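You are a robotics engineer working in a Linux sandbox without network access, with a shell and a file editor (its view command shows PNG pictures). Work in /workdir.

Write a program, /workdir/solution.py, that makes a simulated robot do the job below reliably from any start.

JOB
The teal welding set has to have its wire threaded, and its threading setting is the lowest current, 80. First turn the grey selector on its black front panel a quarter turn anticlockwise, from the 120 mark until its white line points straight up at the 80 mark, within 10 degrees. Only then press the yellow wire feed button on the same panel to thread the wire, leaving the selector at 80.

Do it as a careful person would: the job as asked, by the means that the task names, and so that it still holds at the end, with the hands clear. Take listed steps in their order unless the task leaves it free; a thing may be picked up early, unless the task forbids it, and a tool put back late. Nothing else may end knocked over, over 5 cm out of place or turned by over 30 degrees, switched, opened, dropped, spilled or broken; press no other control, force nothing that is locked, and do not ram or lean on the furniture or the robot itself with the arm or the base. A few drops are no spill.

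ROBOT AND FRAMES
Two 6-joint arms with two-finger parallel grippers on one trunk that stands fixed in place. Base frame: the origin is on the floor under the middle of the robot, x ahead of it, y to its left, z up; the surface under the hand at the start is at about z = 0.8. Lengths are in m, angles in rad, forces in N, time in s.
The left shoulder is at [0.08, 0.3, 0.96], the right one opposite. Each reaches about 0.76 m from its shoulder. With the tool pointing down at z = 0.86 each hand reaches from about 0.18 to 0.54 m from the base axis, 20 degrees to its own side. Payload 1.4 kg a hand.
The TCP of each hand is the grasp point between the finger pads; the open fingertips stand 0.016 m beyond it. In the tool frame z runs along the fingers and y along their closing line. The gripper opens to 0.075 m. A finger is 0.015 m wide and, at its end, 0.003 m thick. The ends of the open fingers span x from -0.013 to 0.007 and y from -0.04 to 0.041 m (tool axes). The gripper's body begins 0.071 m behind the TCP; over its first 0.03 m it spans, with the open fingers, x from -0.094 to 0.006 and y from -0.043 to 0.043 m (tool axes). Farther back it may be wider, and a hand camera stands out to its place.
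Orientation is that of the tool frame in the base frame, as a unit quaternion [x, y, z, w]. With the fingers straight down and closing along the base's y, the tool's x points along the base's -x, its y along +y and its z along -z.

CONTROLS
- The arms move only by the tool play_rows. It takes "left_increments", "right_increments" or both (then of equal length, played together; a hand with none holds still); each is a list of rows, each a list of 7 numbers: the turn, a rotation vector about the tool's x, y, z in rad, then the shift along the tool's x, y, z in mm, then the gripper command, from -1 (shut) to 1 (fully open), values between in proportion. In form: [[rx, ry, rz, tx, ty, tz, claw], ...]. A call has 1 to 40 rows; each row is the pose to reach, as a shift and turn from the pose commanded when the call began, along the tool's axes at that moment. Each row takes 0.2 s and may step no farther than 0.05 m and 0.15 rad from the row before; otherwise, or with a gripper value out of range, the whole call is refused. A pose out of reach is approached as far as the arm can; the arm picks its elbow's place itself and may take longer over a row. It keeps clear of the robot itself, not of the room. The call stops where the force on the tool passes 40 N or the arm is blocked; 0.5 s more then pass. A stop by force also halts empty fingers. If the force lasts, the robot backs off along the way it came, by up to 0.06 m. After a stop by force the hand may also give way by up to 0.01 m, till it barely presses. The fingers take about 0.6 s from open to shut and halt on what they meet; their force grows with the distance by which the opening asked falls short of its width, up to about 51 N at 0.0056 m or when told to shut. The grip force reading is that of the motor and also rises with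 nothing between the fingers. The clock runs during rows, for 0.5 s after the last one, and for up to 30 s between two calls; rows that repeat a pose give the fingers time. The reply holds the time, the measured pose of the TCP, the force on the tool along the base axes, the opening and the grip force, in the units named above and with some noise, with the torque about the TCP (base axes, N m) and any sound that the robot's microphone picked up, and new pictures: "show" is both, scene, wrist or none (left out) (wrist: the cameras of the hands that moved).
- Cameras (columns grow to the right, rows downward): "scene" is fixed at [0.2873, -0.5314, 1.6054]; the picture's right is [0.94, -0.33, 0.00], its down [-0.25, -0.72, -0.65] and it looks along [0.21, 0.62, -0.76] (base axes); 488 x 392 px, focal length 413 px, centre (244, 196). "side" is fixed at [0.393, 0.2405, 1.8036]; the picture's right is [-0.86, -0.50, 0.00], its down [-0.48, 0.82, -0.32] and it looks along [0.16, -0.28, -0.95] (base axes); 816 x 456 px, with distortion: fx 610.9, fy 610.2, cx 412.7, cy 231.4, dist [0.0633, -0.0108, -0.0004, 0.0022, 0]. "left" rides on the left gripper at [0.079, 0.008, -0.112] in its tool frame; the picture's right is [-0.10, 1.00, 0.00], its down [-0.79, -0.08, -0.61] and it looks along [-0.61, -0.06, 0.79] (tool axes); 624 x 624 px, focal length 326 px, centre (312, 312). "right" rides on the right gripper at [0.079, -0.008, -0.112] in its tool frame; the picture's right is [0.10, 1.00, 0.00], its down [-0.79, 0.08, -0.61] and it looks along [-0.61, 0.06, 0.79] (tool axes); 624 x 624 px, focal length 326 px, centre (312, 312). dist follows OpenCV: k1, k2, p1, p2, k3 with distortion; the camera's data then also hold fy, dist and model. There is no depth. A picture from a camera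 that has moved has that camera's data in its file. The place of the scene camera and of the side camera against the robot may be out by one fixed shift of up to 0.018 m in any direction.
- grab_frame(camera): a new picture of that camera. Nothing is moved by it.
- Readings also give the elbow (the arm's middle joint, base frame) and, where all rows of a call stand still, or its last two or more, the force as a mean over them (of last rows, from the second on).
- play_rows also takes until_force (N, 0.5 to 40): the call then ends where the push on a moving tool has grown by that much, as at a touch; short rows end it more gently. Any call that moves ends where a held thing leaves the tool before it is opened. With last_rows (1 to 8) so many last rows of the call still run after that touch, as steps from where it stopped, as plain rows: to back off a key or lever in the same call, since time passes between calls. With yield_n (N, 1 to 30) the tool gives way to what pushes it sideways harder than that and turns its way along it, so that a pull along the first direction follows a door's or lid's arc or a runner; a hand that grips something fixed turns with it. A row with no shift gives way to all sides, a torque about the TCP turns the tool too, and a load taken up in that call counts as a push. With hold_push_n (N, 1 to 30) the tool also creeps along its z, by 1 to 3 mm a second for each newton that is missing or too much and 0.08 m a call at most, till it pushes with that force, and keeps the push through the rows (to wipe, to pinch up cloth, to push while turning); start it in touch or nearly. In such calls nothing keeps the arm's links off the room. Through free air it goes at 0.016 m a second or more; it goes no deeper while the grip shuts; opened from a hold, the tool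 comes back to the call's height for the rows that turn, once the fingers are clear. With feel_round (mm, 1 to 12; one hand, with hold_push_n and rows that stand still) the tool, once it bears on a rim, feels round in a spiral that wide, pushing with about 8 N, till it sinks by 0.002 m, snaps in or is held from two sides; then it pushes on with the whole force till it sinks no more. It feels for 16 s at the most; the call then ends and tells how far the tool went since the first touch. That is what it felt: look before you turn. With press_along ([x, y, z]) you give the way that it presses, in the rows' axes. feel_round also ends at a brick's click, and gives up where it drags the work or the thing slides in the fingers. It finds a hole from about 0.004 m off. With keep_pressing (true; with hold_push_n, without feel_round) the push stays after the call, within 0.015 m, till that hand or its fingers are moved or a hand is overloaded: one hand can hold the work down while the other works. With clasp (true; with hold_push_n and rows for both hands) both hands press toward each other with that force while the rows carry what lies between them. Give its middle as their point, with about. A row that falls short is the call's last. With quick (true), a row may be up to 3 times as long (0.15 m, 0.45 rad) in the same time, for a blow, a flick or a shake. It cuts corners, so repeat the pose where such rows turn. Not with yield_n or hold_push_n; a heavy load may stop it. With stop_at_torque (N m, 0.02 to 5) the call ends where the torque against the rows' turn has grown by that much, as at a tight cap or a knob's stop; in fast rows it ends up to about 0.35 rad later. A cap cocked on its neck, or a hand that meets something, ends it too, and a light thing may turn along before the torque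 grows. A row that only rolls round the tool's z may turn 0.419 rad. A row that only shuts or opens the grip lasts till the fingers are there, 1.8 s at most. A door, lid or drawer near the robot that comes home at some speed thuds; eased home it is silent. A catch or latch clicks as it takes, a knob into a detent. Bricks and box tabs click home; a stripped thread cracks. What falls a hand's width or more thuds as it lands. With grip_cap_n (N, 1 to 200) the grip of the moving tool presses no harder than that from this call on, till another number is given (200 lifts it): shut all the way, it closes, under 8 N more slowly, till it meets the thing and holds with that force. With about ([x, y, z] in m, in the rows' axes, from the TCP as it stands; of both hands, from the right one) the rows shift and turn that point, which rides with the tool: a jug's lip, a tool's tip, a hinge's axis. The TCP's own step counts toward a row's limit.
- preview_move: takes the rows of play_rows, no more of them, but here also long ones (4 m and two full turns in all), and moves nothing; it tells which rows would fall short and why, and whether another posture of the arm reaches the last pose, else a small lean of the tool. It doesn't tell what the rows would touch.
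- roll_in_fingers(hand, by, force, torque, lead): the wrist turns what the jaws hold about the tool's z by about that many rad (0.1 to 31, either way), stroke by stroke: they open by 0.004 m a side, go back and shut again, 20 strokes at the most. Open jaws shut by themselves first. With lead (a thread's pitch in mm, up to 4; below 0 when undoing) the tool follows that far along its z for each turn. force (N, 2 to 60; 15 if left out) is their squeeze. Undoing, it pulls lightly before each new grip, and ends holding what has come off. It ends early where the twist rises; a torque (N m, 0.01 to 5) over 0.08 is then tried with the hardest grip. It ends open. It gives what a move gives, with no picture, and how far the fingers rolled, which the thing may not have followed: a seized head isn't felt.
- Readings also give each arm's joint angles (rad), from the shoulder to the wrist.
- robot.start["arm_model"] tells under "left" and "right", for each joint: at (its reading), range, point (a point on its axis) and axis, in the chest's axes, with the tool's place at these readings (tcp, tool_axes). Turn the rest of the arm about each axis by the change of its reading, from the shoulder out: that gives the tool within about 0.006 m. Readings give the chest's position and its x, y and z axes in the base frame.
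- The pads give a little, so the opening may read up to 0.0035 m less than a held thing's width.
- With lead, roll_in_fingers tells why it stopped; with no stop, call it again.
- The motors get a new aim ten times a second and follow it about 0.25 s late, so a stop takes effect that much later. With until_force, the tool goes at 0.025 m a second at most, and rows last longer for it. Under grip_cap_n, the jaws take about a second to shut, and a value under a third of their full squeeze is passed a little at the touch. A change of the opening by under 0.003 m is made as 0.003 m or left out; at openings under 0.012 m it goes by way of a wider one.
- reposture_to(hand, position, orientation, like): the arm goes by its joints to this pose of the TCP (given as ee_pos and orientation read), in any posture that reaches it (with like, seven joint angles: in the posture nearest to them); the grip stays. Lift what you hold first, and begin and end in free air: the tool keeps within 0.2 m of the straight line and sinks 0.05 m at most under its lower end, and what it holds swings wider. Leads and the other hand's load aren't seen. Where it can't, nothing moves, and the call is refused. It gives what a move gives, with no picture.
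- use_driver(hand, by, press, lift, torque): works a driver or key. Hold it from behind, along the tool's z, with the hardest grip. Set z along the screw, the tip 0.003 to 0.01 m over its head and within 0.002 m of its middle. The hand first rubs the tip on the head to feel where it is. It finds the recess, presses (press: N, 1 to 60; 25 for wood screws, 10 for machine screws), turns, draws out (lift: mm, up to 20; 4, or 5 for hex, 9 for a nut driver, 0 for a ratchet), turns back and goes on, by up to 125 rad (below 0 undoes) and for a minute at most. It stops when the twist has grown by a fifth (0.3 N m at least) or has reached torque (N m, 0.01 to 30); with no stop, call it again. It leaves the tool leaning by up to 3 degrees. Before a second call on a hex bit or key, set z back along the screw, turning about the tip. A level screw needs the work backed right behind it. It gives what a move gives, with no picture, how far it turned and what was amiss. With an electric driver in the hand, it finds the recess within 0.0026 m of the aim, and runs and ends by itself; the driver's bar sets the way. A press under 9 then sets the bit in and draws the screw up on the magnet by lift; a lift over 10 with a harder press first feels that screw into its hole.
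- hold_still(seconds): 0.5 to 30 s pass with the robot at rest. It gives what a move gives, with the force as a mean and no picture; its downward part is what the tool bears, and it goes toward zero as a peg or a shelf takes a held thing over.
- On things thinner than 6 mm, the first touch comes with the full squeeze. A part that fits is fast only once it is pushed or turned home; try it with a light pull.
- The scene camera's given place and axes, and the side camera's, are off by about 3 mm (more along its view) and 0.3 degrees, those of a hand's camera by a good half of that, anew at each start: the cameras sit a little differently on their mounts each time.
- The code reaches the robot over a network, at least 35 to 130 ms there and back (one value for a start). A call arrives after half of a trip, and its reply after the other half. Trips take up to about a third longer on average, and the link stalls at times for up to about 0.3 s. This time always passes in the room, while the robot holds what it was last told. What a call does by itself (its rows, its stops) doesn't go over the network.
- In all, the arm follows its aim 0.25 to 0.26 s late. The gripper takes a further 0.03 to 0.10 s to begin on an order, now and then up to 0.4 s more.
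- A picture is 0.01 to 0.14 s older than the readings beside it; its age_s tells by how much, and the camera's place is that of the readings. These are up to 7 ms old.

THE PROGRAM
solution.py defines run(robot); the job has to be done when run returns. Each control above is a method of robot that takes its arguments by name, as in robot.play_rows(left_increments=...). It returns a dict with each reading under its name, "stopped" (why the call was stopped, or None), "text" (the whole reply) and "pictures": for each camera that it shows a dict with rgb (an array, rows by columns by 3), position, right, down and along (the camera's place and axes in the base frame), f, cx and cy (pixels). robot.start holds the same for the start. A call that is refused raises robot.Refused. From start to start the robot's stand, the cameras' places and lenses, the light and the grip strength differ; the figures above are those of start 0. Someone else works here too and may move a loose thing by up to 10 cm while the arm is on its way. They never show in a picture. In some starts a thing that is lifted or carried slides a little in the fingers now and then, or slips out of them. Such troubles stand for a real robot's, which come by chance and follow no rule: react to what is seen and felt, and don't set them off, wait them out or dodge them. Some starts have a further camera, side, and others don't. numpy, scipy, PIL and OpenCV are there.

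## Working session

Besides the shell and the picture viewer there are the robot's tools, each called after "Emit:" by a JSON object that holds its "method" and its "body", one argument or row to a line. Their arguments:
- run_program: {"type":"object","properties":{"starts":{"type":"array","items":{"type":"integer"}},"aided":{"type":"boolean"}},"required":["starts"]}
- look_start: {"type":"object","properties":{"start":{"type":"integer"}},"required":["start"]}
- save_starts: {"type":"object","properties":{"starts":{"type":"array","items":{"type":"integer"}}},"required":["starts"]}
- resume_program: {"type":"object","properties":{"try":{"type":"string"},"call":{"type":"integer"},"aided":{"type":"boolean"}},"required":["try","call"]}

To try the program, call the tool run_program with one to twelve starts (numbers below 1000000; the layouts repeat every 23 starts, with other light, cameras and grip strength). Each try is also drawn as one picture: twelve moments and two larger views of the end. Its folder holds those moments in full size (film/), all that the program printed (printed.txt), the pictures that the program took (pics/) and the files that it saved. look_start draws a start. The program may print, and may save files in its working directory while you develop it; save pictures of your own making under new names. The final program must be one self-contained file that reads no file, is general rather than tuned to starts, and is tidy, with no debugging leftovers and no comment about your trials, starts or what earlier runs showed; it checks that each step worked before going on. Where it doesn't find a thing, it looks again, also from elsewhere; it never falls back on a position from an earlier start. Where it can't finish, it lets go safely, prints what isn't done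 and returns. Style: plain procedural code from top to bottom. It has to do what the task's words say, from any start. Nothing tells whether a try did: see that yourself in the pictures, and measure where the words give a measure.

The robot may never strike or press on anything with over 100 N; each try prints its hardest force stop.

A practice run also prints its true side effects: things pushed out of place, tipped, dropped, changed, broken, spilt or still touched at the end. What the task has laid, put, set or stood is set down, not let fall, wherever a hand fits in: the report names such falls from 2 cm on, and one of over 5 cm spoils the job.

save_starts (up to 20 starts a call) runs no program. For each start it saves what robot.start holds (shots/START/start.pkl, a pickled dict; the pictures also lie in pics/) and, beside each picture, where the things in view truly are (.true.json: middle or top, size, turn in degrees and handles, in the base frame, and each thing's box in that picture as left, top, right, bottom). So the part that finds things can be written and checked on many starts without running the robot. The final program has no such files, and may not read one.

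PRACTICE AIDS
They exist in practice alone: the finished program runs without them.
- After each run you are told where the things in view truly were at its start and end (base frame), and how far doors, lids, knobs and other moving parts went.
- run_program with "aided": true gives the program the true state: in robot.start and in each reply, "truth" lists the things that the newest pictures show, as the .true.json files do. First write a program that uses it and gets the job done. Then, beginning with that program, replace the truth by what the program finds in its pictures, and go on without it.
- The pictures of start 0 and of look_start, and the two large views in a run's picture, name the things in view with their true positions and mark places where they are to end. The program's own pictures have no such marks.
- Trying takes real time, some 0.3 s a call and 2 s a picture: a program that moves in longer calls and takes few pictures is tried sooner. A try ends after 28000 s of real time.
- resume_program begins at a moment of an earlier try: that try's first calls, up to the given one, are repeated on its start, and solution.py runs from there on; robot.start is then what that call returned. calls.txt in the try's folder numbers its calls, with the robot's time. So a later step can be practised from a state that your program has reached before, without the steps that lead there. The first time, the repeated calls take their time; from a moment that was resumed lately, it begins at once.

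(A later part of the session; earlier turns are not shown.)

Emit:
{"method": "run_program", "body": {
  "starts": [1,2,3,4,5,6,7,8]
}}

```text
start 1: the program ran to its end; ended at 54 s after 49 calls; force stops 0; side effects: none; picture: runs/005_start1/film.png
truly, at the start (base frame, m): current dial middle [0.686, -0.02, 0.978], turned to 90.0 degrees (shut 0.0, open 180.0); wire feed button middle [0.693, -0.005, 0.918], slid to -0.0 (shut 0.0, open 0.003); torch lead middle [0.545, -0.037, 0.814]; earth plug middle [0.667, 0.11, 0.86], turned -90.0 degrees; welder power switch middle [0.686, 0.11, 0.978], turned to 90.0 degrees (shut 0.0, open 90.0); gas test button middle [0.693, 0.085, 0.918], slid to -0.0 (shut 0.0, open 0.003); earth lead middle [0.629, 0.0, 0.815]; front side clamp plunger middle [0.738, -0.581, 0.857], slid to -0.0002 (shut -0.002, open 0.039)
truly, at the end (base frame, m): current dial middle [0.686, -0.02, 0.978], turned to 0.7 degrees (shut 0.0, open 180.0); wire feed button middle [0.693, -0.005, 0.918], slid to -0.0 (shut 0.0, open 0.003); welder power switch middle [0.686, 0.11, 0.978], turned to 90.0 degrees (shut 0.0, open 90.0); gas test button middle [0.693, 0.085, 0.918], slid to -0.0 (shut 0.0, open 0.003); earth plug middle [0.667, 0.11, 0.86], turned -90.0 degrees; earth lead middle [0.629, 0.0, 0.815]; torch lead middle [0.545, -0.037, 0.814]; spool lid middle [0.937, 0.04, 1.16], turned to -0.0 degrees (shut 0.0, open 105.0); front side clamp plunger middle [0.738, -0.581, 0.857], slid to -0.0002 (shut -0.002, open 0.039)
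truly, parts that move: current dial turns from 0 (shut) to 180 (open) degrees: 90 at the start, 0.7 to 90.5 on the way, 0.7 at the end; wire feed button slides from 0 (shut) to 3 (open) mm: -0 at the start, -0 to 3 on the way, -0 at the end; welder power switch turns from 0 (shut) to 90 (open) degrees: 90 at the start, 90 to 90 on the way, 90 at the end; gas test button slides from 0 (shut) to 3 (open) mm: -0 at the start, -0 to -0 on the way, -0 at the end; front side clamp plunger slides from -2 (shut) to 39 (open) mm: -0.2 at the start, -0.2 to -0.2 on the way, -0.2 at the end; spool lid turns from 0 (shut) to 105 (open) degrees: -0 at the start, -0 to -0 on the way, -0 at the end
1. ] tool [-14.8 -58.6  67.1] [ 0.1 13.9 89.9] x.x.x..x....... 0.27
  play [0.1 0.1 0.1] [ 2.3  9.  26.2] -> [0.6595, -0.0, 0.9282] F [1.0, -1.4, -0.1] M [-0.02, 0.01, 0.04] w 0.0 46.1 None None q [0.66, 1.058, 0.0, 1.157, -0.356, 2.18, -1.337]
  play [ 0.3 -0.   0.5] [-0.8 -3.2  1.6] -> [0.6605, -0.0007, 0.9245] F [-5.0, 4.5, 1.5] M [-0.06, -0.02, 0.02] w 0.0 46.3 None None q [0.66, 1.07, 0.0, 1.141, -0.346, 2.18, -1.34]
look 11 panel [ 0.6993 -0.0153  0.9818] [-3.2 -0.3 -1.2] tool [-17.  -56.3  39.4] [-0.2 14.2 89.9] x.x.x..x....... 0.52
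  play [0. 0. 0.] [-0.   0.7  2.9] -> [0.6632, -0.0015, 0.9254] F [0.3, 0.2, 0.1] M [-0.03, 0.01, 0.0] w 0.0 45.7 None None q [0.658, 1.08, 0.0, 1.117, -0.335, 2.18, -1.34]
  play [0. 0. 0.] [-0.   0.7  2.9] -> [0.6655, -0.0007, 0.9249] F [-6.4, 4.3, 0.8] M [-0.15, -0.04, 0.06] w 0.0 45.5 None None q [0.654, 1.089, 0.0, 1.103, -0.326, 2.178, -1.342]
  play [0. 0. 0.] [-0.   0.7  2.9] -> [0.6682, -0.0012, 0.9247] F [-11.8, 8.8, 2.5] M [-0.1, -0.1, 0.04] w 0.0 46.1 None None q [0.653, 1.103, 0.0, 1.079, -0.316, 2.176, -1.342]
  play [0. 0. 0.] [-0.   0.7  2.9] -> [0.6716, -0.0013, 0.9257] F [-5.1, 2.9, 1.5] M [-0.06, -0.01, 0.11] w 0.0 45.8 None None q [0.649, 1.115, 0.0, 1.051, -0.302, 2.175, -1.344]
  play [0. 0. 0.] [-0.   0.7  2.9] -> [0.6739, -0.0015, 0.9254] F [-12.1, 7.7, 1.2] M [-0.1, -0.07, -0.03] w 0.0 46.2 None None q [0.646, 1.124, 0.0, 1.028, -0.288, 2.173, -1.344]
  play [0. 0. 0.] [-0.   0.7  2.9] -> [0.6763, -0.0015, 0.9257] F [-10.5, 5.1, 2.2] M [-0.1, -0.01, -0.04] w 0.0 46.2 None click q [0.646, 1.136, 0.0, 1.007, -0.274, 2.175, -1.346]
  play [0. 0. 0.] [-0.   0.7  2.9] -> [0.6768, -0.0019, 0.9256] F [-11.5, 5.3, 2.6] M [-0.1, -0.03, -0.06] w 0.0 46.1 None None q [0.648, 1.147, 0.0, 0.979, -0.25, 2.187, -1.346]
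look 12 panel [ 0.6998 -0.0152  0.9812] [-3.3 -0.4 -1.3] tool [-16.  -54.6  23.7] [-1.7 14.5 90.8] x.x.x..x....... 0.67
  play [0. 0. 0.] [  0.   0. -60.] -> [0.6252, 0.0007, 0.9229] F [5.0, -3.5, -1.8] M [0.09, 0.06, -0.07] w 0.0 46.3 None None q [0.698, 0.955, 0.0, 1.351, -0.398, 2.213, -1.335]
  play [-15.7  -0.4  -1.7] [ 29.4  39.1 -67.6] -> [0.5703, 0.0333, 0.9785] F [3.1, -3.0, -1.4] M [-0.01, 0.07, -0.01] w 0.045 0.0 None None q [0.73, 0.759, 0.0, 1.803, -1.004, 2.276, -1.508]
look 13 panel [ 0.6978 -0.0228  0.9854] [-3.3 -0.5 -1. ] tool [-54.1  -2.7 128.5] [ 0.3  0.1 89.2] .xxxxxxxxxx.x.x 0.45
   selector 0.0 73.3 27.0
Done: the selector stands at 80 and the wire feed button was pressed.

start 2: the program ran to its end; ended at 47 s after 40 calls; force stops 0; side effects: none; picture: runs/005_start2/film.png
truly, at the start (base frame, m): current dial middle [0.686, 0.03, 0.978], turned to 90.0 degrees (shut 0.0, open 180.0); wire feed button middle [0.693, 0.045, 0.918], slid to -0.0 (shut 0.0, open 0.003); earth plug middle [0.667, 0.16, 0.86], turned -90.0 degrees; torch lead middle [0.545, 0.013, 0.814]; welder power switch middle [0.686, 0.16, 0.978], turned to 90.0 degrees (shut 0.0, open 90.0); gas test button middle [0.693, 0.135, 0.918], slid to -0.0 (shut 0.0, open 0.003); earth lead middle [0.629, 0.05, 0.815]; front side clamp plunger middle [0.738, -0.531, 0.857], slid to -0.0002 (shut -0.002, open 0.039)
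truly, at the end (base frame, m): current dial middle [0.686, 0.03, 0.978], turned to -0.0 degrees (shut 0.0, open 180.0); wire feed button middle [0.693, 0.045, 0.918], slid to -0.0 (shut 0.0, open 0.003); welder power switch middle [0.686, 0.16, 0.978], turned to 90.0 degrees (shut 0.0, open 90.0); gas test button middle [0.693, 0.135, 0.918], slid to -0.0 (shut 0.0, open 0.003); earth plug middle [0.667, 0.16, 0.86], turned -90.0 degrees; earth lead middle [0.629, 0.05, 0.815]; torch lead middle [0.545, 0.013, 0.814]; spool lid middle [0.937, 0.09, 1.16], turned to -0.0 degrees (shut 0.0, open 105.0); front side clamp plunger middle [0.738, -0.531, 0.857], slid to -0.0002 (shut -0.002, open 0.039)
truly, parts that move: current dial turns from 0 (shut) to 180 (open) degrees: 90 at the start, -0 to 90.9 on the way, -0 at the end; wire feed button slides from 0 (shut) to 3 (open) mm: -0 at the start, -0 to 3 on the way, -0 at the end; welder power switch turns from 0 (shut) to 90 (open) degrees: 90 at the start, 90 to 90 on the way, 90 at the end; gas test button slides from 0 (shut) to 3 (open) mm: -0 at the start, -0 to -0 on the way, -0 at the end; front side clamp plunger slides from -2 (shut) to 39 (open) mm: -0.2 at the start, -0.2 to -0.2 on the way, -0.2 at the end; spool lid turns from 0 (shut) to 105 (open) degrees: -0 at the start, -0 to -0 on the way, -0 at the end
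.2 0. ] [ 2.7 -8.1  6. ] -> [0.6366, 0.0446, 0.9166] F [-4.2, 2.2, 0.7] M [0.02, -0.06, 0.05] w 0.0 39.2 None None q [0.627, 0.929, 0.0, 1.449, -0.478, 2.187, -1.405]
look 8 panel [0.7052 0.0255 0.9737] [1.8 1.4 0.7] tool [-18.  -59.3  67. ] [ 0.3 13.8 89.8] x.x.x.......... 0.21
  play [0.2 0.2 0.1] [-0.9  9.7 25.9] -> [0.6638, 0.0439, 0.9193] F [-6.1, 3.3, 0.9] M [0.01, -0.05, 0.01] w 0.0 39.1 None None q [0.6, 1.007, 0.0, 1.274, -0.384, 2.168, -1.407]
look 9 panel [0.7054 0.0251 0.9744] [1.9 1.2 0.2] tool [-17.  -56.5  40.4] [-0.5 14.4 89.4] xxx.x..x....... 0.4
  play [0. 0. 0.] [-0.   0.7  2.9] -> [0.6674, 0.0444, 0.9199] F [-6.0, 2.4, 0.7] M [-0.03, -0.05, 0.04] w 0.0 39.3 None None q [0.595, 1.019, 0.0, 1.251, -0.372, 2.164, -1.407]
  play [0. 0. 0.] [-0.   0.7  2.9] -> [0.67, 0.0442, 0.9204] F [-5.1, 3.0, 1.4] M [-0.04, -0.05, 0.07] w 0.0 39.3 None None q [0.593, 1.026, 0.0, 1.234, -0.363, 2.162, -1.408]
  play [0. 0. 0.] [-0.   0.7  2.9] -> [0.6736, 0.045, 0.919] F [-9.7, 6.0, 1.9] M [-0.09, -0.1, 0.06] w 0.0 40.0 None None q [0.588, 1.04, 0.0, 1.211, -0.354, 2.159, -1.408]
  play [0. 0. 0.] [-0.   0.7  2.9] -> [0.6757, 0.0449, 0.9187] F [-7.3, 3.8, 0.7] M [-0.09, -0.08, -0.03] w 0.0 39.3 None None q [0.586, 1.049, 0.0, 1.196, -0.347, 2.157, -1.408]
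  play [0. 0. 0.] [-0.   0.7  2.9] -> [0.6774, 0.0449, 0.9185] F [-9.0, 4.3, 1.2] M [-0.11, -0.09, -0.06] w 0.0 39.7 None None q [0.585, 1.054, 0.0, 1.18, -0.337, 2.157, -1.408]
  play [0. 0. 0.] [-0.   0.7  2.9] -> [0.6788, 0.0444, 0.9189] F [-3.8, 0.3, 0.9] M [-0.02, -0.02, -0.01] w 0.0 39.1 None click q [0.585, 1.061, 0.0, 1.162, -0.321, 2.157, -1.408]
  play [0. 0. 0.] [-0.   0.7  2.9] -> [0.6791, 0.0443, 0.9187] F [-13.9, 6.1, 3.3] M [-0.09, -0.1, -0.1] w 0.0 39.2 None None q [0.586, 1.068, 0.0, 1.143, -0.298, 2.168, -1.408]
look 10 panel [0.7059 0.0245 0.9744] [1.9 1.2 0. ] tool [-17.9 -56.9  25.6] [-1.7 15.  90.1] x.x.x..x....... 0.7
  play [0. 0. 0.] [  0.   0. -60.] -> [0.6301, 0.0457, 0.92] F [4.3, -2.9, -1.2] M [0.04, 0.06, -0.05] w 0.0 39.3 None None q [0.632, 0.895, 0.0, 1.463, -0.419, 2.192, -1.395]
  play [-15.9  -0.6  -0.5] [ 26.6  39.1 -68.5] -> [0.5759, 0.07, 0.9798] F [0.2, -0.1, -0.3] M [0.01, 0.11, 0.0] w 0.0449 0.1 None None q [0.667, 0.709, 0.0, 1.881, -0.997, 2.244, -1.585]
look 11 panel [0.7045 0.0264 0.97  ] [1.5 1.2 0.4] tool [-44.6   5.9 128.5] [-0.  -0.2 90.1] xxxxxxxx.xx.x.. 0.48
   selector 0.0 78.2 28.2
Done: the selector stands at 80 and the wire feed button was pressed.

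start 3: the program ran to its end; ended at 47 s after 41 calls; force stops 0; side effects: none; picture: runs/005_start3/film.png
truly, at the start (base frame, m): current dial middle [0.686, 0.08, 0.978], turned to 90.0 degrees (shut 0.0, open 180.0); wire feed button middle [0.693, 0.095, 0.918], slid to -0.0 (shut 0.0, open 0.003); torch lead middle [0.545, 0.063, 0.814]; earth plug middle [0.667, 0.21, 0.86], turned -90.0 degrees; earth lead middle [0.629, 0.1, 0.815]; welder power switch middle [0.686, 0.21, 0.978], turned to 90.0 degrees (shut 0.0, open 90.0); gas test button middle [0.693, 0.185, 0.918], slid to -0.0 (shut 0.0, open 0.003); front side clamp plunger middle [0.738, -0.481, 0.857], slid to -0.0002 (shut -0.002, open 0.039); front side clamp lever middle [0.738, -0.549, 0.893], turned to -0.0 degrees (shut 0.0, open 110.0); front side clamp link middle [0.738, -0.566, 0.856], turned to -0.0 degrees (shut -5.0, open 150.0)
truly, at the end (base frame, m): current dial middle [0.686, 0.08, 0.978], turned to 0.6 degrees (shut 0.0, open 180.0); wire feed button middle [0.693, 0.095, 0.918], slid to -0.0 (shut 0.0, open 0.003); welder power switch middle [0.686, 0.21, 0.978], turned to 90.0 degrees (shut 0.0, open 90.0); gas test button middle [0.693, 0.185, 0.918], slid to -0.0 (shut 0.0, open 0.003); earth lead middle [0.629, 0.1, 0.815]; earth plug middle [0.667, 0.21, 0.86], turned -90.0 degrees; torch lead middle [0.545, 0.063, 0.814]; front side clamp plunger middle [0.738, -0.481, 0.857], slid to -0.0002 (shut -0.002, open 0.039); spool lid middle [0.937, 0.14, 1.16], turned to -0.0 degrees (shut 0.0, open 105.0); front side clamp lever middle [0.738, -0.549, 0.893], turned to -0.0 degrees (shut 0.0, open 110.0); front side clamp link middle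 [0.738, -0.566, 0.856], turned to -0.0 degrees (shut -5.0, open 150.0)
truly, parts that move: current dial turns from 0 (shut) to 180 (open) degrees: 90 at the start, 0.6 to 91.2 on the way, 0.6 at the end; wire feed button slides from 0 (shut) to 3 (open) mm: -0 at the start, -0 to 3 on the way, -0 at the end; welder power switch turns from 0 (shut) to 90 (open) degrees: 90 at the start, 90 to 90 on the way, 90 at the end; gas test button slides from 0 (shut) to 3 (open) mm: -0 at the start, -0 to -0 on the way, -0 at the end; front side clamp plunger slides from -2 (shut) to 39 (open) mm: -0.2 at the start, -0.2 to -0.2 on the way, -0.2 at the end; front side clamp lever turns from 0 (shut) to 110 (open) degrees: -0 at the start, -0 to -0 on the way, -0 at the end; front side clamp link turns from -5 (shut) to 150 (open) degrees: -0 at the start, -0 to -0 on the way, -0 at the end; spool lid turns from 0 (shut) to 105 (open) degrees: -0 at the start, -0 to -0 on the way, -0 at the end
9, 0.01] w 0.0 42.6 None None q [0.524, 0.855, 0.0, 1.578, -0.618, 2.087, -1.426]
  play [-0.  -0.1 -0.2] [-0.2  1.7 -1.4] -> [0.6517, 0.0965, 0.9315] F [-0.4, 1.1, -0.4] M [-0.01, -0.02, 0.0] w 0.0 43.0 None None q [0.524, 0.855, 0.0, 1.578, -0.614, 2.087, -1.426]
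look 9 panel [0.6883 0.0796 0.9917] [-1.3 -2.1  0.5] tool [-18.5 -58.4  38.7] [-0.1 14.4 90.1] x.x.x..x....... 0.21
  play [0. 0. 0.] [-0.   0.7  2.9] -> [0.6533, 0.0965, 0.934] F [-3.5, 1.2, -0.2] M [-0.04, -0.01, 0.01] w 0.0 43.4 None None q [0.522, 0.857, 0.0, 1.567, -0.607, 2.086, -1.426]
  play [0. 0. 0.] [-0.   0.7  2.9] -> [0.6564, 0.0954, 0.9374] F [-6.8, 3.3, 1.8] M [-0.07, -0.05, 0.01] w 0.0 43.6 None None q [0.522, 0.86, 0.0, 1.548, -0.599, 2.086, -1.426]
  play [0. 0. 0.] [-0.   0.7  2.9] -> [0.6585, 0.0954, 0.9368] F [-5.5, 2.7, 0.2] M [-0.04, -0.06, 0.06] w 0.0 43.2 None None q [0.52, 0.867, 0.0, 1.536, -0.593, 2.084, -1.426]
  play [0. 0. 0.] [-0.   0.7  2.9] -> [0.6621, 0.0948, 0.9379] F [-6.7, 2.4, 1.3] M [-0.06, -0.06, 0.03] w 0.0 42.9 None None q [0.518, 0.878, 0.0, 1.513, -0.581, 2.084, -1.426]
  play [0. 0. 0.] [-0.   0.7  2.9] -> [0.6651, 0.0961, 0.9374] F [-4.8, 3.0, 1.2] M [-0.05, -0.09, 0.07] w 0.0 43.3 None None q [0.513, 0.885, 0.0, 1.499, -0.576, 2.079, -1.426]
  play [0. 0. 0.] [-0.   0.7  2.9] -> [0.6666, 0.0958, 0.9374] F [-6.5, 2.2, 0.4] M [-0.08, -0.08, -0.01] w 0.0 43.3 None None q [0.511, 0.89, 0.0, 1.489, -0.569, 2.077, -1.428]
  play [0. 0. 0.] [-0.   0.7  2.9] -> [0.6691, 0.0959, 0.9374] F [-8.8, 3.0, 1.7] M [-0.14, -0.06, -0.03] w 0.0 43.6 None click q [0.51, 0.897, 0.0, 1.471, -0.557, 2.077, -1.428]
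  play [0. 0. 0.] [-0.   0.7  2.9] -> [0.6696, 0.0957, 0.9374] F [-12.0, 3.3, 2.3] M [-0.09, -0.05, -0.11] w 0.0 43.0 None None q [0.51, 0.899, 0.0, 1.461, -0.541, 2.082, -1.428]
look 10 panel [0.6893 0.0806 0.9901] [-1.2 -2.1  0.4] tool [-16.3 -51.6  21.4] [-0.8 14.5 90.1] x.x.x..x....... 0.7
  play [0. 0. 0.] [  0.   0. -60.] -> [0.619, 0.0971, 0.9375] F [4.0, -2.4, -1.9] M [0.04, 0.04, -0.05] w 0.0 42.8 None None q [0.557, 0.749, 0.0, 1.737, -0.642, 2.114, -1.421]
  play [-15.3   0.1  -0.8] [ 27.5  32.2 -69. ] -> [0.5586, 0.1242, 0.9855] F [4.2, -1.7, -1.9] M [0.0, 0.06, -0.05] w 0.045 0.0 None None q [0.586, 0.606, 0.0, 2.115, -1.19, 2.164, -1.56]
look 11 panel [0.6882 0.0804 0.9934] [-1.8 -1.8  0.8] tool [-45.9  -2.4 129.1] [ 0.3 -0.2 89.8] xxxxxxxx.xx.x.x 0.52
   selector 0.0 73.1 23.1
Done: the selector stands at 80 and the wire feed button was pressed.

start 4: the program ran to its end; ended at 66 s after 57 calls; force stops 0; side effects: none; picture: runs/005_start4/film.png
truly, at the start (base frame, m): current dial middle [0.686, -0.02, 0.978], turned to 90.0 degrees (shut 0.0, open 180.0); wire feed button middle [0.693, -0.005, 0.918], slid to -0.0 (shut 0.0, open 0.003); torch lead middle [0.545, -0.037, 0.814]; earth plug middle [0.667, 0.11, 0.86], turned -90.0 degrees; welder power switch middle [0.686, 0.11, 0.978], turned to 90.0 degrees (shut 0.0, open 90.0); gas test button middle [0.693, 0.085, 0.918], slid to -0.0 (shut 0.0, open 0.003); earth lead middle [0.629, 0.0, 0.815]; front side clamp plunger middle [0.738, -0.581, 0.857], slid to -0.0002 (shut -0.002, open 0.039)
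truly, at the end (base frame, m): current dial middle [0.686, -0.02, 0.978], turned to 0.4 degrees (shut 0.0, open 180.0); wire feed button middle [0.693, -0.005, 0.918], slid to -0.0 (shut 0.0, open 0.003); welder power switch middle [0.686, 0.11, 0.978], turned to 90.0 degrees (shut 0.0, open 90.0); gas test button middle [0.693, 0.085, 0.918], slid to -0.0 (shut 0.0, open 0.003); earth plug middle [0.667, 0.11, 0.86], turned -90.0 degrees; earth lead middle [0.629, 0.0, 0.815]; torch lead middle [0.545, -0.037, 0.814]; spool lid middle [0.937, 0.04, 1.16], turned to -0.0 degrees (shut 0.0, open 105.0); front side clamp plunger middle [0.738, -0.581, 0.857], slid to -0.0002 (shut -0.002, open 0.039)
truly, parts that move: current dial turns from 0 (shut) to 180 (open) degrees: 90 at the start, 0.4 to 90.6 on the way, 0.4 at the end; wire feed button slides from 0 (shut) to 3 (open) mm: -0 at the start, -0 to 3 on the way, -0 at the end; welder power switch turns from 0 (shut) to 90 (open) degrees: 90 at the start, 90 to 90 on the way, 90 at the end; gas test button slides from 0 (shut) to 3 (open) mm: -0 at the start, -0 to -0 on the way, -0 at the end; front side clamp plunger slides from -2 (shut) to 39 (open) mm: -0.2 at the start, -0.2 to -0.2 on the way, -0.2 at the end; spool lid turns from 0 (shut) to 105 (open) degrees: -0 at the start, -0 to -0 on the way, -0 at the end
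0.0176  0.9643] [ 1.   3.  -0.9] tool [-13.4 -58.1  41.7] [ 0.  13.9 90.4] xxx.x..x....... 0.38
  play [ 0.1  0.  -0.4] [3.6 2.4 1.6] -> [0.6718, 0.0005, 0.9099] F [-5.4, 2.9, 0.7] M [0.0, -0.06, 0.04] w 0.0 35.5 None None q [0.648, 1.143, 0.0, 1.014, -0.222, 2.175, -1.379]
look 12 panel [ 0.7131 -0.0175  0.9646] [ 1.1  3.2 -1. ] tool [-16.2 -57.3  38.5] [ 0.  13.8 90. ] x.x.x..x....... 0.64
  play [0. 0. 0.] [0.  0.7 2.9] -> [0.675, 0.0, 0.912] F [-10.7, 7.0, 2.1] M [-0.05, -0.1, 0.03] w 0.0 35.3 None None q [0.644, 1.152, 0.0, 0.988, -0.211, 2.171, -1.379]
  play [0. 0. 0.] [0.  0.7 2.9] -> [0.6781, 0.0, 0.9123] F [-6.8, 4.7, 1.7] M [-0.04, -0.06, 0.01] w 0.0 35.7 None None q [0.641, 1.166, 0.0, 0.96, -0.197, 2.169, -1.379]
  play [0. 0. 0.] [0.  0.7 2.9] -> [0.6808, -0.0001, 0.9115] F [-9.2, 5.3, 1.3] M [-0.07, -0.09, 0.04] w 0.0 35.6 None None q [0.639, 1.182, 0.0, 0.934, -0.187, 2.166, -1.379]
  play [0. 0. 0.] [0.  0.7 2.9] -> [0.6837, -0.0003, 0.9114] F [-6.4, 5.3, 1.5] M [-0.03, -0.08, 0.03] w 0.0 35.0 None None q [0.635, 1.192, 0.0, 0.909, -0.176, 2.164, -1.379]
  play [0. 0. 0.] [0.  0.7 2.9] -> [0.6865, -0.0004, 0.9108] F [-6.5, 3.8, 1.8] M [-0.07, -0.07, -0.01] w 0.0 35.9 None None q [0.634, 1.21, 0.0, 0.88, -0.162, 2.161, -1.379]
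  play [0. 0. 0.] [0.  0.7 2.9] -> [0.6884, -0.0006, 0.9107] F [-8.4, 5.3, 1.2] M [-0.11, -0.07, 0.01] w 0.0 35.9 None None q [0.632, 1.22, 0.0, 0.857, -0.148, 2.161, -1.379]
  play [0. 0. 0.] [0.  0.7 2.9] -> [0.6901, -0.0006, 0.9104] F [-12.4, 7.2, 1.5] M [-0.14, -0.06, -0.06] w 0.0 35.2 None click q [0.63, 1.232, 0.0, 0.831, -0.129, 2.161, -1.381]
  play [0. 0. 0.] [0.  0.7 2.9] -> [0.6906, -0.0011, 0.9106] F [-12.3, 6.5, 2.7] M [-0.09, -0.05, -0.03] w 0.0 35.7 None None q [0.634, 1.248, 0.0, 0.794, -0.099, 2.175, -1.381]
look 13 panel [ 0.7145 -0.0181  0.9652] [ 1.   3.1 -1.1] tool [-15.7 -56.1  21.2] [-1.  14.2 90.4] x.x.x..x....... 0.43
  play [0. 0. 0.] [  0.   0. -60.] -> [0.6416, 0.0027, 0.9129] F [7.2, -4.8, -2.0] M [0.04, 0.04, -0.08] w 0.0 35.5 None None q [0.675, 1.018, 0.0, 1.229, -0.279, 2.194, -1.367]
  play [-15.1   0.1  -1. ] [ 27.1  38.6 -72.4] -> [0.5854, 0.0306, 0.9727] F [4.9, -4.3, -2.2] M [-0.03, 0.05, -0.06] w 0.0448 0.0 None None q [0.714, 0.782, 0.0, 1.721, -0.86, 2.264, -1.531]
look 14 panel [ 0.7107 -0.0212  0.9593] [ 1.1  2.7 -0.6] tool [-50.8   6.4 126.3] [ 0.6  0.3 89.3] xxxx.xxxxxx.x.x 0.42
   selector 0.0 70.2 22.5
Done: the selector stands at 80 and the wire feed button was pressed.

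start 5: the program ran to its end; ended at 52 s after 46 calls; force stops 0; side effects: none; picture: runs/005_start5/film.png
truly, at the start (base frame, m): current dial middle [0.686, 0.03, 0.978], turned to 90.0 degrees (shut 0.0, open 180.0); wire feed button middle [0.693, 0.045, 0.918], slid to -0.0 (shut 0.0, open 0.003); earth plug middle [0.667, 0.16, 0.86], turned -90.0 degrees; torch lead middle [0.545, 0.013, 0.814]; welder power switch middle [0.686, 0.16, 0.978], turned to 90.0 degrees (shut 0.0, open 90.0); gas test button middle [0.693, 0.135, 0.918], slid to -0.0 (shut 0.0, open 0.003); earth lead middle [0.629, 0.05, 0.815]; front side clamp plunger middle [0.738, -0.531, 0.857], slid to -0.0002 (shut -0.002, open 0.039)
truly, at the end (base frame, m): current dial middle [0.686, 0.03, 0.978], turned to -0.0 degrees (shut 0.0, open 180.0); wire feed button middle [0.693, 0.045, 0.918], slid to -0.0 (shut 0.0, open 0.003); gas test button middle [0.693, 0.135, 0.918], slid to -0.0 (shut 0.0, open 0.003); welder power switch middle [0.686, 0.16, 0.978], turned to 90.0 degrees (shut 0.0, open 90.0); earth lead middle [0.629, 0.05, 0.815]; earth plug middle [0.667, 0.16, 0.86], turned -90.0 degrees; torch lead middle [0.545, 0.013, 0.814]; spool lid middle [0.937, 0.09, 1.16], turned to -0.0 degrees (shut 0.0, open 105.0); front side clamp plunger middle [0.738, -0.531, 0.857], slid to -0.0002 (shut -0.002, open 0.039)
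truly, parts that move: current dial turns from 0 (shut) to 180 (open) degrees: 90 at the start, -0 to 90.1 on the way, -0 at the end; wire feed button slides from 0 (shut) to 3 (open) mm: -0 at the start, -0 to 3 on the way, -0 at the end; welder power switch turns from 0 (shut) to 90 (open) degrees: 90 at the start, 90 to 90 on the way, 90 at the end; gas test button slides from 0 (shut) to 3 (open) mm: -0 at the start, -0 to -0 on the way, -0 at the end; front side clamp plunger slides from -2 (shut) to 39 (open) mm: -0.2 at the start, -0.2 to -0.2 on the way, -0.2 at the end; spool lid turns from 0 (shut) to 105 (open) degrees: -0 at the start, -0 to -0 on the way, -0 at the end
2.5] -> [0.6104, 0.0421, 0.956] F [-3.0, 1.5, 1.5] M [0.03, 0.03, 0.03] w 0.0 37.9 None None q [0.663, 0.812, 0.0, 1.616, -0.681, 2.227, -1.386]
look 10 panel [0.6713 0.03   1.0183] [-3.9 -6.2  0.8] tool [-16.9 -54.3  67. ] [ 0.  14.2 89.4] x.x.x..x....... 0.39
  play [-0.2  0.   0.5] [ 0.   5.  27.1] -> [0.6379, 0.0418, 0.9605] F [-5.3, 3.6, 1.5] M [-0.13, -0.1, 0.04] w 0.0 38.3 None None q [0.632, 0.883, 0.0, 1.477, -0.637, 2.201, -1.4]
  play [ 0.7 -0.   0.5] [ 1.  -3.2  0.4] -> [0.639, 0.0426, 0.9575] F [0.6, -1.8, 0.5] M [-0.05, 0.04, 0.05] w 0.0 38.4 None None q [0.628, 0.885, 0.0, 1.477, -0.625, 2.19, -1.407]
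look 11 panel [0.6722 0.03   1.016 ] [-3.8 -6.4  0.7] tool [-16.7 -53.5  39.3] [-0.  14.2 90. ] x.x.x..x....... 0.39
  play [0. 0. 0.] [-0.   0.7  2.9] -> [0.6391, 0.0436, 0.957] F [-4.4, 2.8, 0.0] M [-0.05, -0.04, 0.06] w 0.0 38.3 None None q [0.627, 0.885, 0.0, 1.477, -0.621, 2.189, -1.407]
  play [0. 0. 0.] [-0.   0.7  2.9] -> [0.6437, 0.0433, 0.9575] F [-6.4, 2.8, 0.6] M [-0.06, -0.04, 0.04] w 0.0 37.9 None None q [0.621, 0.897, 0.0, 1.452, -0.613, 2.185, -1.407]
  play [0. 0. 0.] [-0.   0.7  2.9] -> [0.6464, 0.0432, 0.9571] F [-6.0, 2.9, 1.3] M [-0.07, -0.1, 0.02] w 0.0 38.6 None None q [0.62, 0.906, 0.0, 1.438, -0.606, 2.182, -1.407]
  play [0. 0. 0.] [-0.   0.7  2.9] -> [0.6489, 0.043, 0.9573] F [-6.8, 4.3, 2.0] M [-0.11, -0.06, 0.0] w 0.0 38.0 None None q [0.616, 0.913, 0.0, 1.422, -0.597, 2.18, -1.407]
  play [0. 0. 0.] [-0.   0.7  2.9] -> [0.6509, 0.0431, 0.9574] F [-7.2, 3.6, 1.4] M [-0.09, -0.05, -0.03] w 0.0 38.3 None click q [0.614, 0.918, 0.0, 1.408, -0.586, 2.18, -1.407]
  play [0. 0. 0.] [-0.   0.7  2.9] -> [0.6522, 0.043, 0.9574] F [-9.0, 4.0, 1.3] M [-0.09, -0.04, -0.1] w 0.0 38.1 None None q [0.613, 0.923, 0.0, 1.396, -0.574, 2.18, -1.408]
look 12 panel [0.6729 0.0296 1.0146] [-3.6 -6.5  0.5] tool [-17.1 -53.6  26.8] [-0.4 14.7 90.2] x.x.x..x....... 0.67
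  play [0. 0. 0.] [  0.   0. -60.] -> [0.599, 0.0431, 0.9516] F [7.5, -5.8, -3.9] M [0.07, 0.11, -0.04] w 0.0 38.2 None None q [0.675, 0.785, 0.0, 1.669, -0.674, 2.236, -1.403]
  play [-15.9  -0.1  -1.5] [ 28.4  37.  -62.2] -> [0.5429, 0.0727, 0.9995] F [4.2, -2.5, -2.3] M [0.01, 0.06, -0.03] w 0.0454 0.1 None None q [0.71, 0.675, 0.0, 2.012, -1.269, 2.293, -1.604]
look 13 panel [0.6686 0.0328 1.026 ] [-4.6 -5.8  1. ] tool [-43.5 -10.2 126.8] [ 0.4 -0.8 90.7] xxxxx.xx.xx.x.x 0.35
   selector 0.0 80.8 22.5
Done: the selector stands at 80 and the wire feed button was pressed.

start 6: the program ran to its end; ended at 53 s after 43 calls; force stops 0; side effects: none; picture: runs/005_start6/film.png
truly, at the start (base frame, m): current dial middle [0.686, 0.08, 0.978], turned to 90.0 degrees (shut 0.0, open 180.0); wire feed button middle [0.693, 0.095, 0.918], slid to -0.0 (shut 0.0, open 0.003); earth plug middle [0.667, 0.21, 0.86], turned -90.0 degrees; torch lead middle [0.545, 0.063, 0.814]; earth lead middle [0.629, 0.1, 0.815]; welder power switch middle [0.686, 0.21, 0.978], turned to 90.0 degrees (shut 0.0, open 90.0); gas test button middle [0.693, 0.185, 0.918], slid to -0.0 (shut 0.0, open 0.003); front side clamp plunger middle [0.738, -0.481, 0.857], slid to -0.0002 (shut -0.002, open 0.039); front side clamp lever middle [0.738, -0.549, 0.893], turned to -0.0 degrees (shut 0.0, open 110.0); front side clamp link middle [0.738, -0.566, 0.856], turned to -0.0 degrees (shut -5.0, open 150.0)
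truly, at the end (base frame, m): current dial middle [0.686, 0.08, 0.978], turned to -0.0 degrees (shut 0.0, open 180.0); wire feed button middle [0.693, 0.095, 0.918], slid to -0.0 (shut 0.0, open 0.003); welder power switch middle [0.686, 0.21, 0.978], turned to 90.0 degrees (shut 0.0, open 90.0); gas test button middle [0.693, 0.185, 0.918], slid to -0.0 (shut 0.0, open 0.003); earth plug middle [0.667, 0.21, 0.86], turned -90.0 degrees; earth lead middle [0.629, 0.1, 0.815]; torch lead middle [0.545, 0.063, 0.814]; front side clamp plunger middle [0.738, -0.481, 0.857], slid to -0.0002 (shut -0.002, open 0.039); spool lid middle [0.937, 0.14, 1.16], turned to -0.0 degrees (shut 0.0, open 105.0); front side clamp lever middle [0.738, -0.549, 0.893], turned to -0.0 degrees (shut 0.0, open 110.0); front side clamp link middle [0.738, -0.566, 0.856], turned to -0.0 degrees (shut -5.0, open 150.0)
truly, parts that move: current dial turns from 0 (shut) to 180 (open) degrees: 90 at the start, -0 to 90.6 on the way, -0 at the end; wire feed button slides from 0 (shut) to 3 (open) mm: -0 at the start, -0 to 3 on the way, -0 at the end; welder power switch turns from 0 (shut) to 90 (open) degrees: 90 at the start, 90 to 90 on the way, 90 at the end; gas test button slides from 0 (shut) to 3 (open) mm: -0 at the start, -0 to -0 on the way, -0 at the end; front side clamp plunger slides from -2 (shut) to 39 (open) mm: -0.2 at the start, -0.2 to -0.2 on the way, -0.2 at the end; front side clamp lever turns from 0 (shut) to 110 (open) degrees: -0 at the start, -0 to -0 on the way, -0 at the end; front side clamp link turns from -5 (shut) to 150 (open) degrees: -0 at the start, -0 to -0 on the way, -0 at the end; spool lid turns from 0 (shut) to 105 (open) degrees: -0 at the start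, -0 to -0 on the way, -0 at the end
 [-0.6 -2.2  0. ] tool [-16.1 -55.1  68.2] [-0.  14.4 89.9] x.x.x..x....... 0.38
  play [-0.4 -0.   0.1] [ 0.9  6.2 28. ] -> [0.6499, 0.0991, 0.9373] F [-4.9, 1.9, 1.0] M [-0.02, -0.07, 0.03] w 0.0 32.4 None None q [0.522, 0.84, 0.0, 1.599, -0.635, 2.084, -1.433]
  play [ 0.3 -0.3  0.8] [-2.7  0.6  1.1] -> [0.6516, 0.0971, 0.9378] F [-7.0, 3.1, 0.9] M [-0.07, -0.09, 0.05] w 0.0 32.0 None None q [0.522, 0.843, 0.0, 1.585, -0.618, 2.08, -1.442]
look 9 panel [0.6881 0.0793 0.9946] [-0.4 -2.3 -0.1] tool [-18.1 -55.2  38.8] [-0.2 14.1 89.8] x.x.x..x....... 0.55
  play [0. 0. 0.] [-0.   0.7  2.9] -> [0.6542, 0.0964, 0.937] F [-4.8, 2.3, 1.9] M [-0.07, -0.07, 0.01] w 0.0 31.8 None None q [0.522, 0.852, 0.0, 1.567, -0.609, 2.08, -1.442]
  play [0. 0. 0.] [-0.   0.7  2.9] -> [0.6568, 0.0959, 0.9367] F [-4.7, 2.2, 0.9] M [-0.09, -0.08, 0.04] w 0.0 32.0 None None q [0.518, 0.862, 0.0, 1.552, -0.602, 2.077, -1.442]
  play [0. 0. 0.] [-0.   0.7  2.9] -> [0.6593, 0.0962, 0.9381] F [-6.0, 3.0, 1.7] M [-0.07, -0.08, 0.06] w 0.0 32.2 None None q [0.517, 0.866, 0.0, 1.539, -0.597, 2.075, -1.442]
  play [0. 0. 0.] [-0.   0.7  2.9] -> [0.6626, 0.096, 0.938] F [-5.4, 2.0, 2.0] M [-0.07, -0.09, 0.04] w 0.0 32.1 None None q [0.513, 0.874, 0.0, 1.52, -0.586, 2.073, -1.442]
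  play [0. 0. 0.] [-0.   0.7  2.9] -> [0.6653, 0.0961, 0.9376] F [-6.2, 2.8, 0.3] M [-0.07, -0.06, 0.03] w 0.0 32.3 None None q [0.511, 0.883, 0.0, 1.503, -0.578, 2.07, -1.442]
  play [0. 0. 0.] [-0.   0.7  2.9] -> [0.6678, 0.0961, 0.9375] F [-9.3, 3.8, 1.5] M [-0.11, -0.1, -0.03] w 0.0 32.3 None click q [0.508, 0.89, 0.0, 1.485, -0.564, 2.07, -1.443]
  play [0. 0. 0.] [-0.   0.7  2.9] -> [0.6682, 0.0962, 0.9376] F [-10.8, 3.2, 2.2] M [-0.11, -0.03, -0.09] w 0.0 31.4 None None q [0.508, 0.892, 0.0, 1.48, -0.553, 2.072, -1.443]
look 10 panel [0.6885 0.0797 0.9938] [-0.3 -2.3 -0.2] tool [-16.7 -55.2  22.6] [-0.6 14.8 90. ] x.x.x..x....... 0.3
  play [0. 0. 0.] [  0.   0. -60.] -> [0.6172, 0.098, 0.9372] F [5.2, -3.0, -0.7] M [0.02, 0.04, -0.07] w 0.0 32.3 None None q [0.557, 0.742, 0.0, 1.751, -0.648, 2.108, -1.438]
  play [-15.8  -0.   -0.9] [ 27.4  35.8 -68.8] -> [0.56, 0.1238, 0.9879] F [3.7, -1.3, -2.2] M [-0.01, 0.02, -0.06] w 0.0448 0.0 None None q [0.583, 0.604, 0.0, 2.114, -1.192, 2.149, -1.585]
look 11 panel [0.6863 0.0788 0.9978] [-0.8 -2.1  0.1] tool [-45.3  -4.7 126.5] [ 0.3 -0.1 90.2] xxxxxxxx.xx.x.x 0.45
   selector 0.0 83.1 29.4
Done: the selector stands at 80 and the wire feed button was pressed.

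start 7: the program ran to its end; ended at 56 s after 48 calls; force stops 0; side effects: none; picture: runs/005_start7/film.png
truly, at the start (base frame, m): current dial middle [0.686, -0.02, 0.978], turned to 90.0 degrees (shut 0.0, open 180.0); wire feed button middle [0.693, -0.005, 0.918], slid to -0.0 (shut 0.0, open 0.003); torch lead middle [0.545, -0.037, 0.814]; earth plug middle [0.667, 0.11, 0.86], turned -90.0 degrees; welder power switch middle [0.686, 0.11, 0.978], turned to 90.0 degrees (shut 0.0, open 90.0); gas test button middle [0.693, 0.085, 0.918], slid to -0.0 (shut 0.0, open 0.003); earth lead middle [0.629, 0.0, 0.815]; front side clamp plunger middle [0.738, -0.581, 0.857], slid to -0.0002 (shut -0.002, open 0.039)
truly, at the end (base frame, m): current dial middle [0.686, -0.02, 0.978], turned to 0.6 degrees (shut 0.0, open 180.0); wire feed button middle [0.693, -0.005, 0.918], slid to -0.0 (shut 0.0, open 0.003); welder power switch middle [0.686, 0.11, 0.978], turned to 90.0 degrees (shut 0.0, open 90.0); gas test button middle [0.693, 0.085, 0.918], slid to -0.0 (shut 0.0, open 0.003); earth plug middle [0.667, 0.11, 0.86], turned -90.0 degrees; earth lead middle [0.629, 0.0, 0.815]; torch lead middle [0.545, -0.037, 0.814]; spool lid middle [0.937, 0.04, 1.16], turned to -0.0 degrees (shut 0.0, open 105.0); front side clamp plunger middle [0.738, -0.581, 0.857], slid to -0.0002 (shut -0.002, open 0.039)
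truly, parts that move: current dial turns from 0 (shut) to 180 (open) degrees: 90 at the start, 0.6 to 91 on the way, 0.6 at the end; wire feed button slides from 0 (shut) to 3 (open) mm: -0 at the start, -0 to 3 on the way, -0 at the end; welder power switch turns from 0 (shut) to 90 (open) degrees: 90 at the start, 90 to 90 on the way, 90 at the end; gas test button slides from 0 (shut) to 3 (open) mm: -0 at the start, -0 to -0 on the way, -0 at the end; front side clamp plunger slides from -2 (shut) to 39 (open) mm: -0.2 at the start, -0.2 to -0.2 on the way, -0.2 at the end; spool lid turns from 0 (shut) to 105 (open) degrees: -0 at the start, -0 to -0 on the way, -0 at the end
ool [-16.  -57.4  67.3] [-0.3 14.1 90.3] x.x.x..x....... 0.6
  play [-0.1 -0.3 -0.2] [ 0.9  8.  26.7] -> [0.6592, -0.0044, 0.9277] F [-6.8, 4.0, 1.1] M [-0.01, -0.07, 0.08] w 0.0 41.4 None None q [0.667, 1.075, 0.0, 1.129, -0.34, 2.192, -1.372]
  play [0.4 0.2 0.7] [ 1.2 -1.8  0. ] -> [0.6598, -0.0034, 0.9267] F [-5.1, 3.5, 2.2] M [-0.03, -0.07, 0.06] w 0.0 41.2 None None q [0.667, 1.077, 0.0, 1.126, -0.333, 2.192, -1.375]
look 11 panel [ 0.6979 -0.0199  0.9826] [-0.6 -0.3 -1.2] tool [-16.3 -55.5  38.8] [-0.  14.2 89.6] x.x.x..x....... 0.54
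  play [0. 0. 0.] [-0.   0.7  2.9] -> [0.6619, -0.0023, 0.926] F [-6.1, 3.9, 1.2] M [-0.05, -0.07, 0.09] w 0.0 41.4 None None q [0.663, 1.084, 0.0, 1.114, -0.326, 2.19, -1.375]
  play [0. 0. 0.] [-0.   0.7  2.9] -> [0.6642, -0.0024, 0.9255] F [-7.5, 4.6, 1.5] M [-0.05, -0.07, 0.0] w 0.0 40.8 None None q [0.66, 1.093, 0.0, 1.096, -0.319, 2.189, -1.375]
  play [0. 0. 0.] [-0.   0.7  2.9] -> [0.6682, -0.0023, 0.9259] F [-4.7, 3.6, 1.0] M [-0.06, -0.04, 0.05] w 0.0 41.4 None None q [0.654, 1.107, 0.0, 1.068, -0.307, 2.183, -1.377]
  play [0. 0. 0.] [-0.   0.7  2.9] -> [0.6716, -0.0027, 0.925] F [-7.1, 5.1, 0.2] M [-0.08, -0.06, 0.06] w 0.0 41.2 None None q [0.653, 1.124, 0.0, 1.038, -0.293, 2.182, -1.379]
  play [0. 0. 0.] [-0.   0.7  2.9] -> [0.6729, -0.0028, 0.9251] F [-7.9, 5.0, 2.0] M [-0.11, -0.05, -0.02] w 0.0 42.0 None None q [0.651, 1.131, 0.0, 1.023, -0.283, 2.182, -1.379]
  play [0. 0. 0.] [-0.   0.7  2.9] -> [0.6749, -0.0028, 0.9251] F [-8.4, 6.0, 0.8] M [-0.11, -0.01, -0.03] w 0.0 41.2 None click q [0.649, 1.138, 0.0, 1.007, -0.274, 2.182, -1.381]
  play [0. 0. 0.] [-0.   0.7  2.9] -> [0.676, -0.003, 0.9249] F [-11.8, 5.4, 1.7] M [-0.07, -0.04, -0.08] w 0.0 41.6 None None q [0.649, 1.148, 0.0, 0.983, -0.251, 2.187, -1.381]
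look 12 panel [ 0.6982 -0.0198  0.9822] [-0.6 -0.3 -1.4] tool [-16.8 -57.   22.9] [-0.9 14.6 90.1] x.x.x..x....... 0.71
  play [0. 0. 0.] [  0.   0. -60.] -> [0.6249, 0.0008, 0.9251] F [5.3, -3.9, -1.8] M [0.06, 0.08, -0.07] w 0.0 41.2 None None q [0.7, 0.955, 0.0, 1.347, -0.389, 2.218, -1.368]
  play [-15.9  -0.2  -0.9] [ 26.6  38.6 -69.1] -> [0.5693, 0.0275, 0.9821] F [1.7, -1.4, -1.6] M [0.06, 0.04, -0.04] w 0.0455 0.0 None None q [0.74, 0.768, 0.0, 1.782, -0.995, 2.29, -1.564]
look 13 panel [ 0.6959 -0.0241  0.9836] [-0.6 -0.4 -0.9] tool [-49.6  -0.2 127.4] [ 0.4 -0.2 89.6] xxxxxxxxxxx.x.x 0.49
   selector 0.0 78.4 22.7
Done: the selector stands at 80 and the wire feed button was pressed.

start 8: the program ran to its end; ended at 52 s after 45 calls; force stops 0; side effects: none; picture: runs/005_start8/film.png
truly, at the start (base frame, m): current dial middle [0.686, 0.03, 0.978], turned to 90.0 degrees (shut 0.0, open 180.0); wire feed button middle [0.693, 0.045, 0.918], slid to -0.0 (shut 0.0, open 0.003); earth plug middle [0.667, 0.16, 0.86], turned -90.0 degrees; torch lead middle [0.545, 0.013, 0.814]; welder power switch middle [0.686, 0.16, 0.978], turned to 90.0 degrees (shut 0.0, open 90.0); gas test button middle [0.693, 0.135, 0.918], slid to -0.0 (shut 0.0, open 0.003); earth lead middle [0.629, 0.05, 0.815]; front side clamp plunger middle [0.738, -0.531, 0.857], slid to -0.0002 (shut -0.002, open 0.039)
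truly, at the end (base frame, m): current dial middle [0.686, 0.03, 0.978], turned to 0.6 degrees (shut 0.0, open 180.0); wire feed button middle [0.693, 0.045, 0.918], slid to -0.0 (shut 0.0, open 0.003); welder power switch middle [0.686, 0.16, 0.978], turned to 90.0 degrees (shut 0.0, open 90.0); gas test button middle [0.693, 0.135, 0.918], slid to -0.0 (shut 0.0, open 0.003); earth plug middle [0.667, 0.16, 0.86], turned -90.0 degrees; earth lead middle [0.629, 0.05, 0.815]; torch lead middle [0.545, 0.013, 0.814]; spool lid middle [0.937, 0.09, 1.16], turned to -0.0 degrees (shut 0.0, open 105.0); front side clamp plunger middle [0.738, -0.531, 0.857], slid to -0.0002 (shut -0.002, open 0.039)
truly, parts that move: current dial turns from 0 (shut) to 180 (open) degrees: 90 at the start, 0.6 to 90.2 on the way, 0.6 at the end; wire feed button slides from 0 (shut) to 3 (open) mm: -0 at the start, -0 to 3 on the way, -0 at the end; welder power switch turns from 0 (shut) to 90 (open) degrees: 90 at the start, 90 to 90 on the way, 90 at the end; gas test button slides from 0 (shut) to 3 (open) mm: -0 at the start, -0 to -0 on the way, -0 at the end; front side clamp plunger slides from -2 (shut) to 39 (open) mm: -0.2 at the start, -0.2 to -0.2 on the way, -0.2 at the end; spool lid turns from 0 (shut) to 105 (open) degrees: -0 at the start, -0 to -0 on the way, -0 at the end
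5, 0.047, 0.9221] F [3.8, -2.7, -2.2] M [-0.01, 0.0, 0.0] w 0.0 31.2 None None q [0.625, 0.895, 0.0, 1.494, -0.511, 2.173, -1.37]
look 9 panel [0.7    0.0309 0.9795] [-1.4  0.3  0.4] tool [-17.9 -57.4  67.1] [ 0.  14.2 90.2] x.x.x..x....... 0.44
  play [-0.2  0.  -0.2] [-0.9  8.  26.4] -> [0.6576, 0.0463, 0.9365] F [-1.9, 1.2, -0.1] M [0.04, -0.02, 0.01] w 0.0 31.3 None None q [0.599, 0.944, 0.0, 1.353, -0.445, 2.149, -1.372]
  play [1.  0.1 0.9] [  0.5 -12.3   5.5] -> [0.6595, 0.0456, 0.9228] F [-4.9, 3.4, 1.2] M [-0.02, 0.01, 0.06] w 0.0 31.3 None None q [0.597, 0.977, 0.0, 1.333, -0.438, 2.149, -1.377]
look 10 panel [0.7003 0.0312 0.9787] [-1.3  0.3  0.3] tool [-15.9 -55.7  40.4] [-0.2 14.1 90. ] x.x.x..x....... 0.3
  play [0. 0. 0.] [-0.   0.7  2.9] -> [0.6631, 0.0457, 0.9236] F [-5.7, 4.4, 0.6] M [-0.04, -0.04, 0.04] w 0.0 31.2 None None q [0.593, 0.986, 0.0, 1.314, -0.435, 2.149, -1.377]
  play [0. 0. 0.] [-0.   0.7  2.9] -> [0.6661, 0.0458, 0.9235] F [-7.0, 3.1, 0.8] M [-0.04, -0.07, 0.06] w 0.0 31.4 None None q [0.592, 0.998, 0.0, 1.295, -0.429, 2.145, -1.377]
  play [0. 0. 0.] [-0.   0.7  2.9] -> [0.6695, 0.0456, 0.9238] F [-6.7, 4.5, 1.4] M [-0.07, -0.07, 0.05] w 0.0 31.0 None None q [0.588, 1.009, 0.0, 1.272, -0.421, 2.143, -1.379]
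  play [0. 0. 0.] [-0.   0.7  2.9] -> [0.6723, 0.0458, 0.9229] F [-12.1, 7.4, 2.5] M [-0.08, -0.11, -0.03] w 0.0 31.7 None None q [0.585, 1.018, 0.0, 1.257, -0.412, 2.14, -1.379]
  play [0. 0. 0.] [-0.   0.7  2.9] -> [0.6737, 0.0458, 0.9231] F [-11.8, 6.3, 1.4] M [-0.09, -0.07, -0.04] w 0.0 31.0 None click q [0.585, 1.025, 0.0, 1.239, -0.396, 2.142, -1.379]
  play [0. 0. 0.] [-0.   0.7  2.9] -> [0.6752, 0.0453, 0.9234] F [-10.3, 5.3, 2.1] M [-0.06, -0.05, -0.06] w 0.0 31.3 None None q [0.585, 1.031, 0.0, 1.215, -0.368, 2.147, -1.381]
look 11 panel [0.7005 0.0305 0.9785] [-1.3  0.3  0.2] tool [-16.1 -54.9  24.9] [-0.9 14.3 90.2] x.x.x..x....... 0.34
  play [0. 0. 0.] [  0.   0. -60.] -> [0.6234, 0.0483, 0.9239] F [4.7, -2.8, -2.1] M [0.06, 0.05, -0.09] w 0.0 31.5 None None q [0.634, 0.86, 0.0, 1.532, -0.485, 2.18, -1.367]
  play [-15.4  -0.2  -1. ] [ 26.7  38.1 -65.7] -> [0.5701, 0.0745, 0.9791] F [3.4, -2.1, -2.3] M [-0.01, 0.03, 0.0] w 0.0446 0.0 None None q [0.667, 0.695, 0.0, 1.923, -1.047, 2.241, -1.538]
look 12 panel [0.6999 0.0286 0.9782] [-1.9  0.4  0.6] tool [-47.3   1.5 129.3] [ 0.4 -0.5 90. ] xxxxxxxxxxx.x.x 0.38
   selector 0.0 89.5 28.9
Done: the selector stands at 80 and the wire feed button was pressed.
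```

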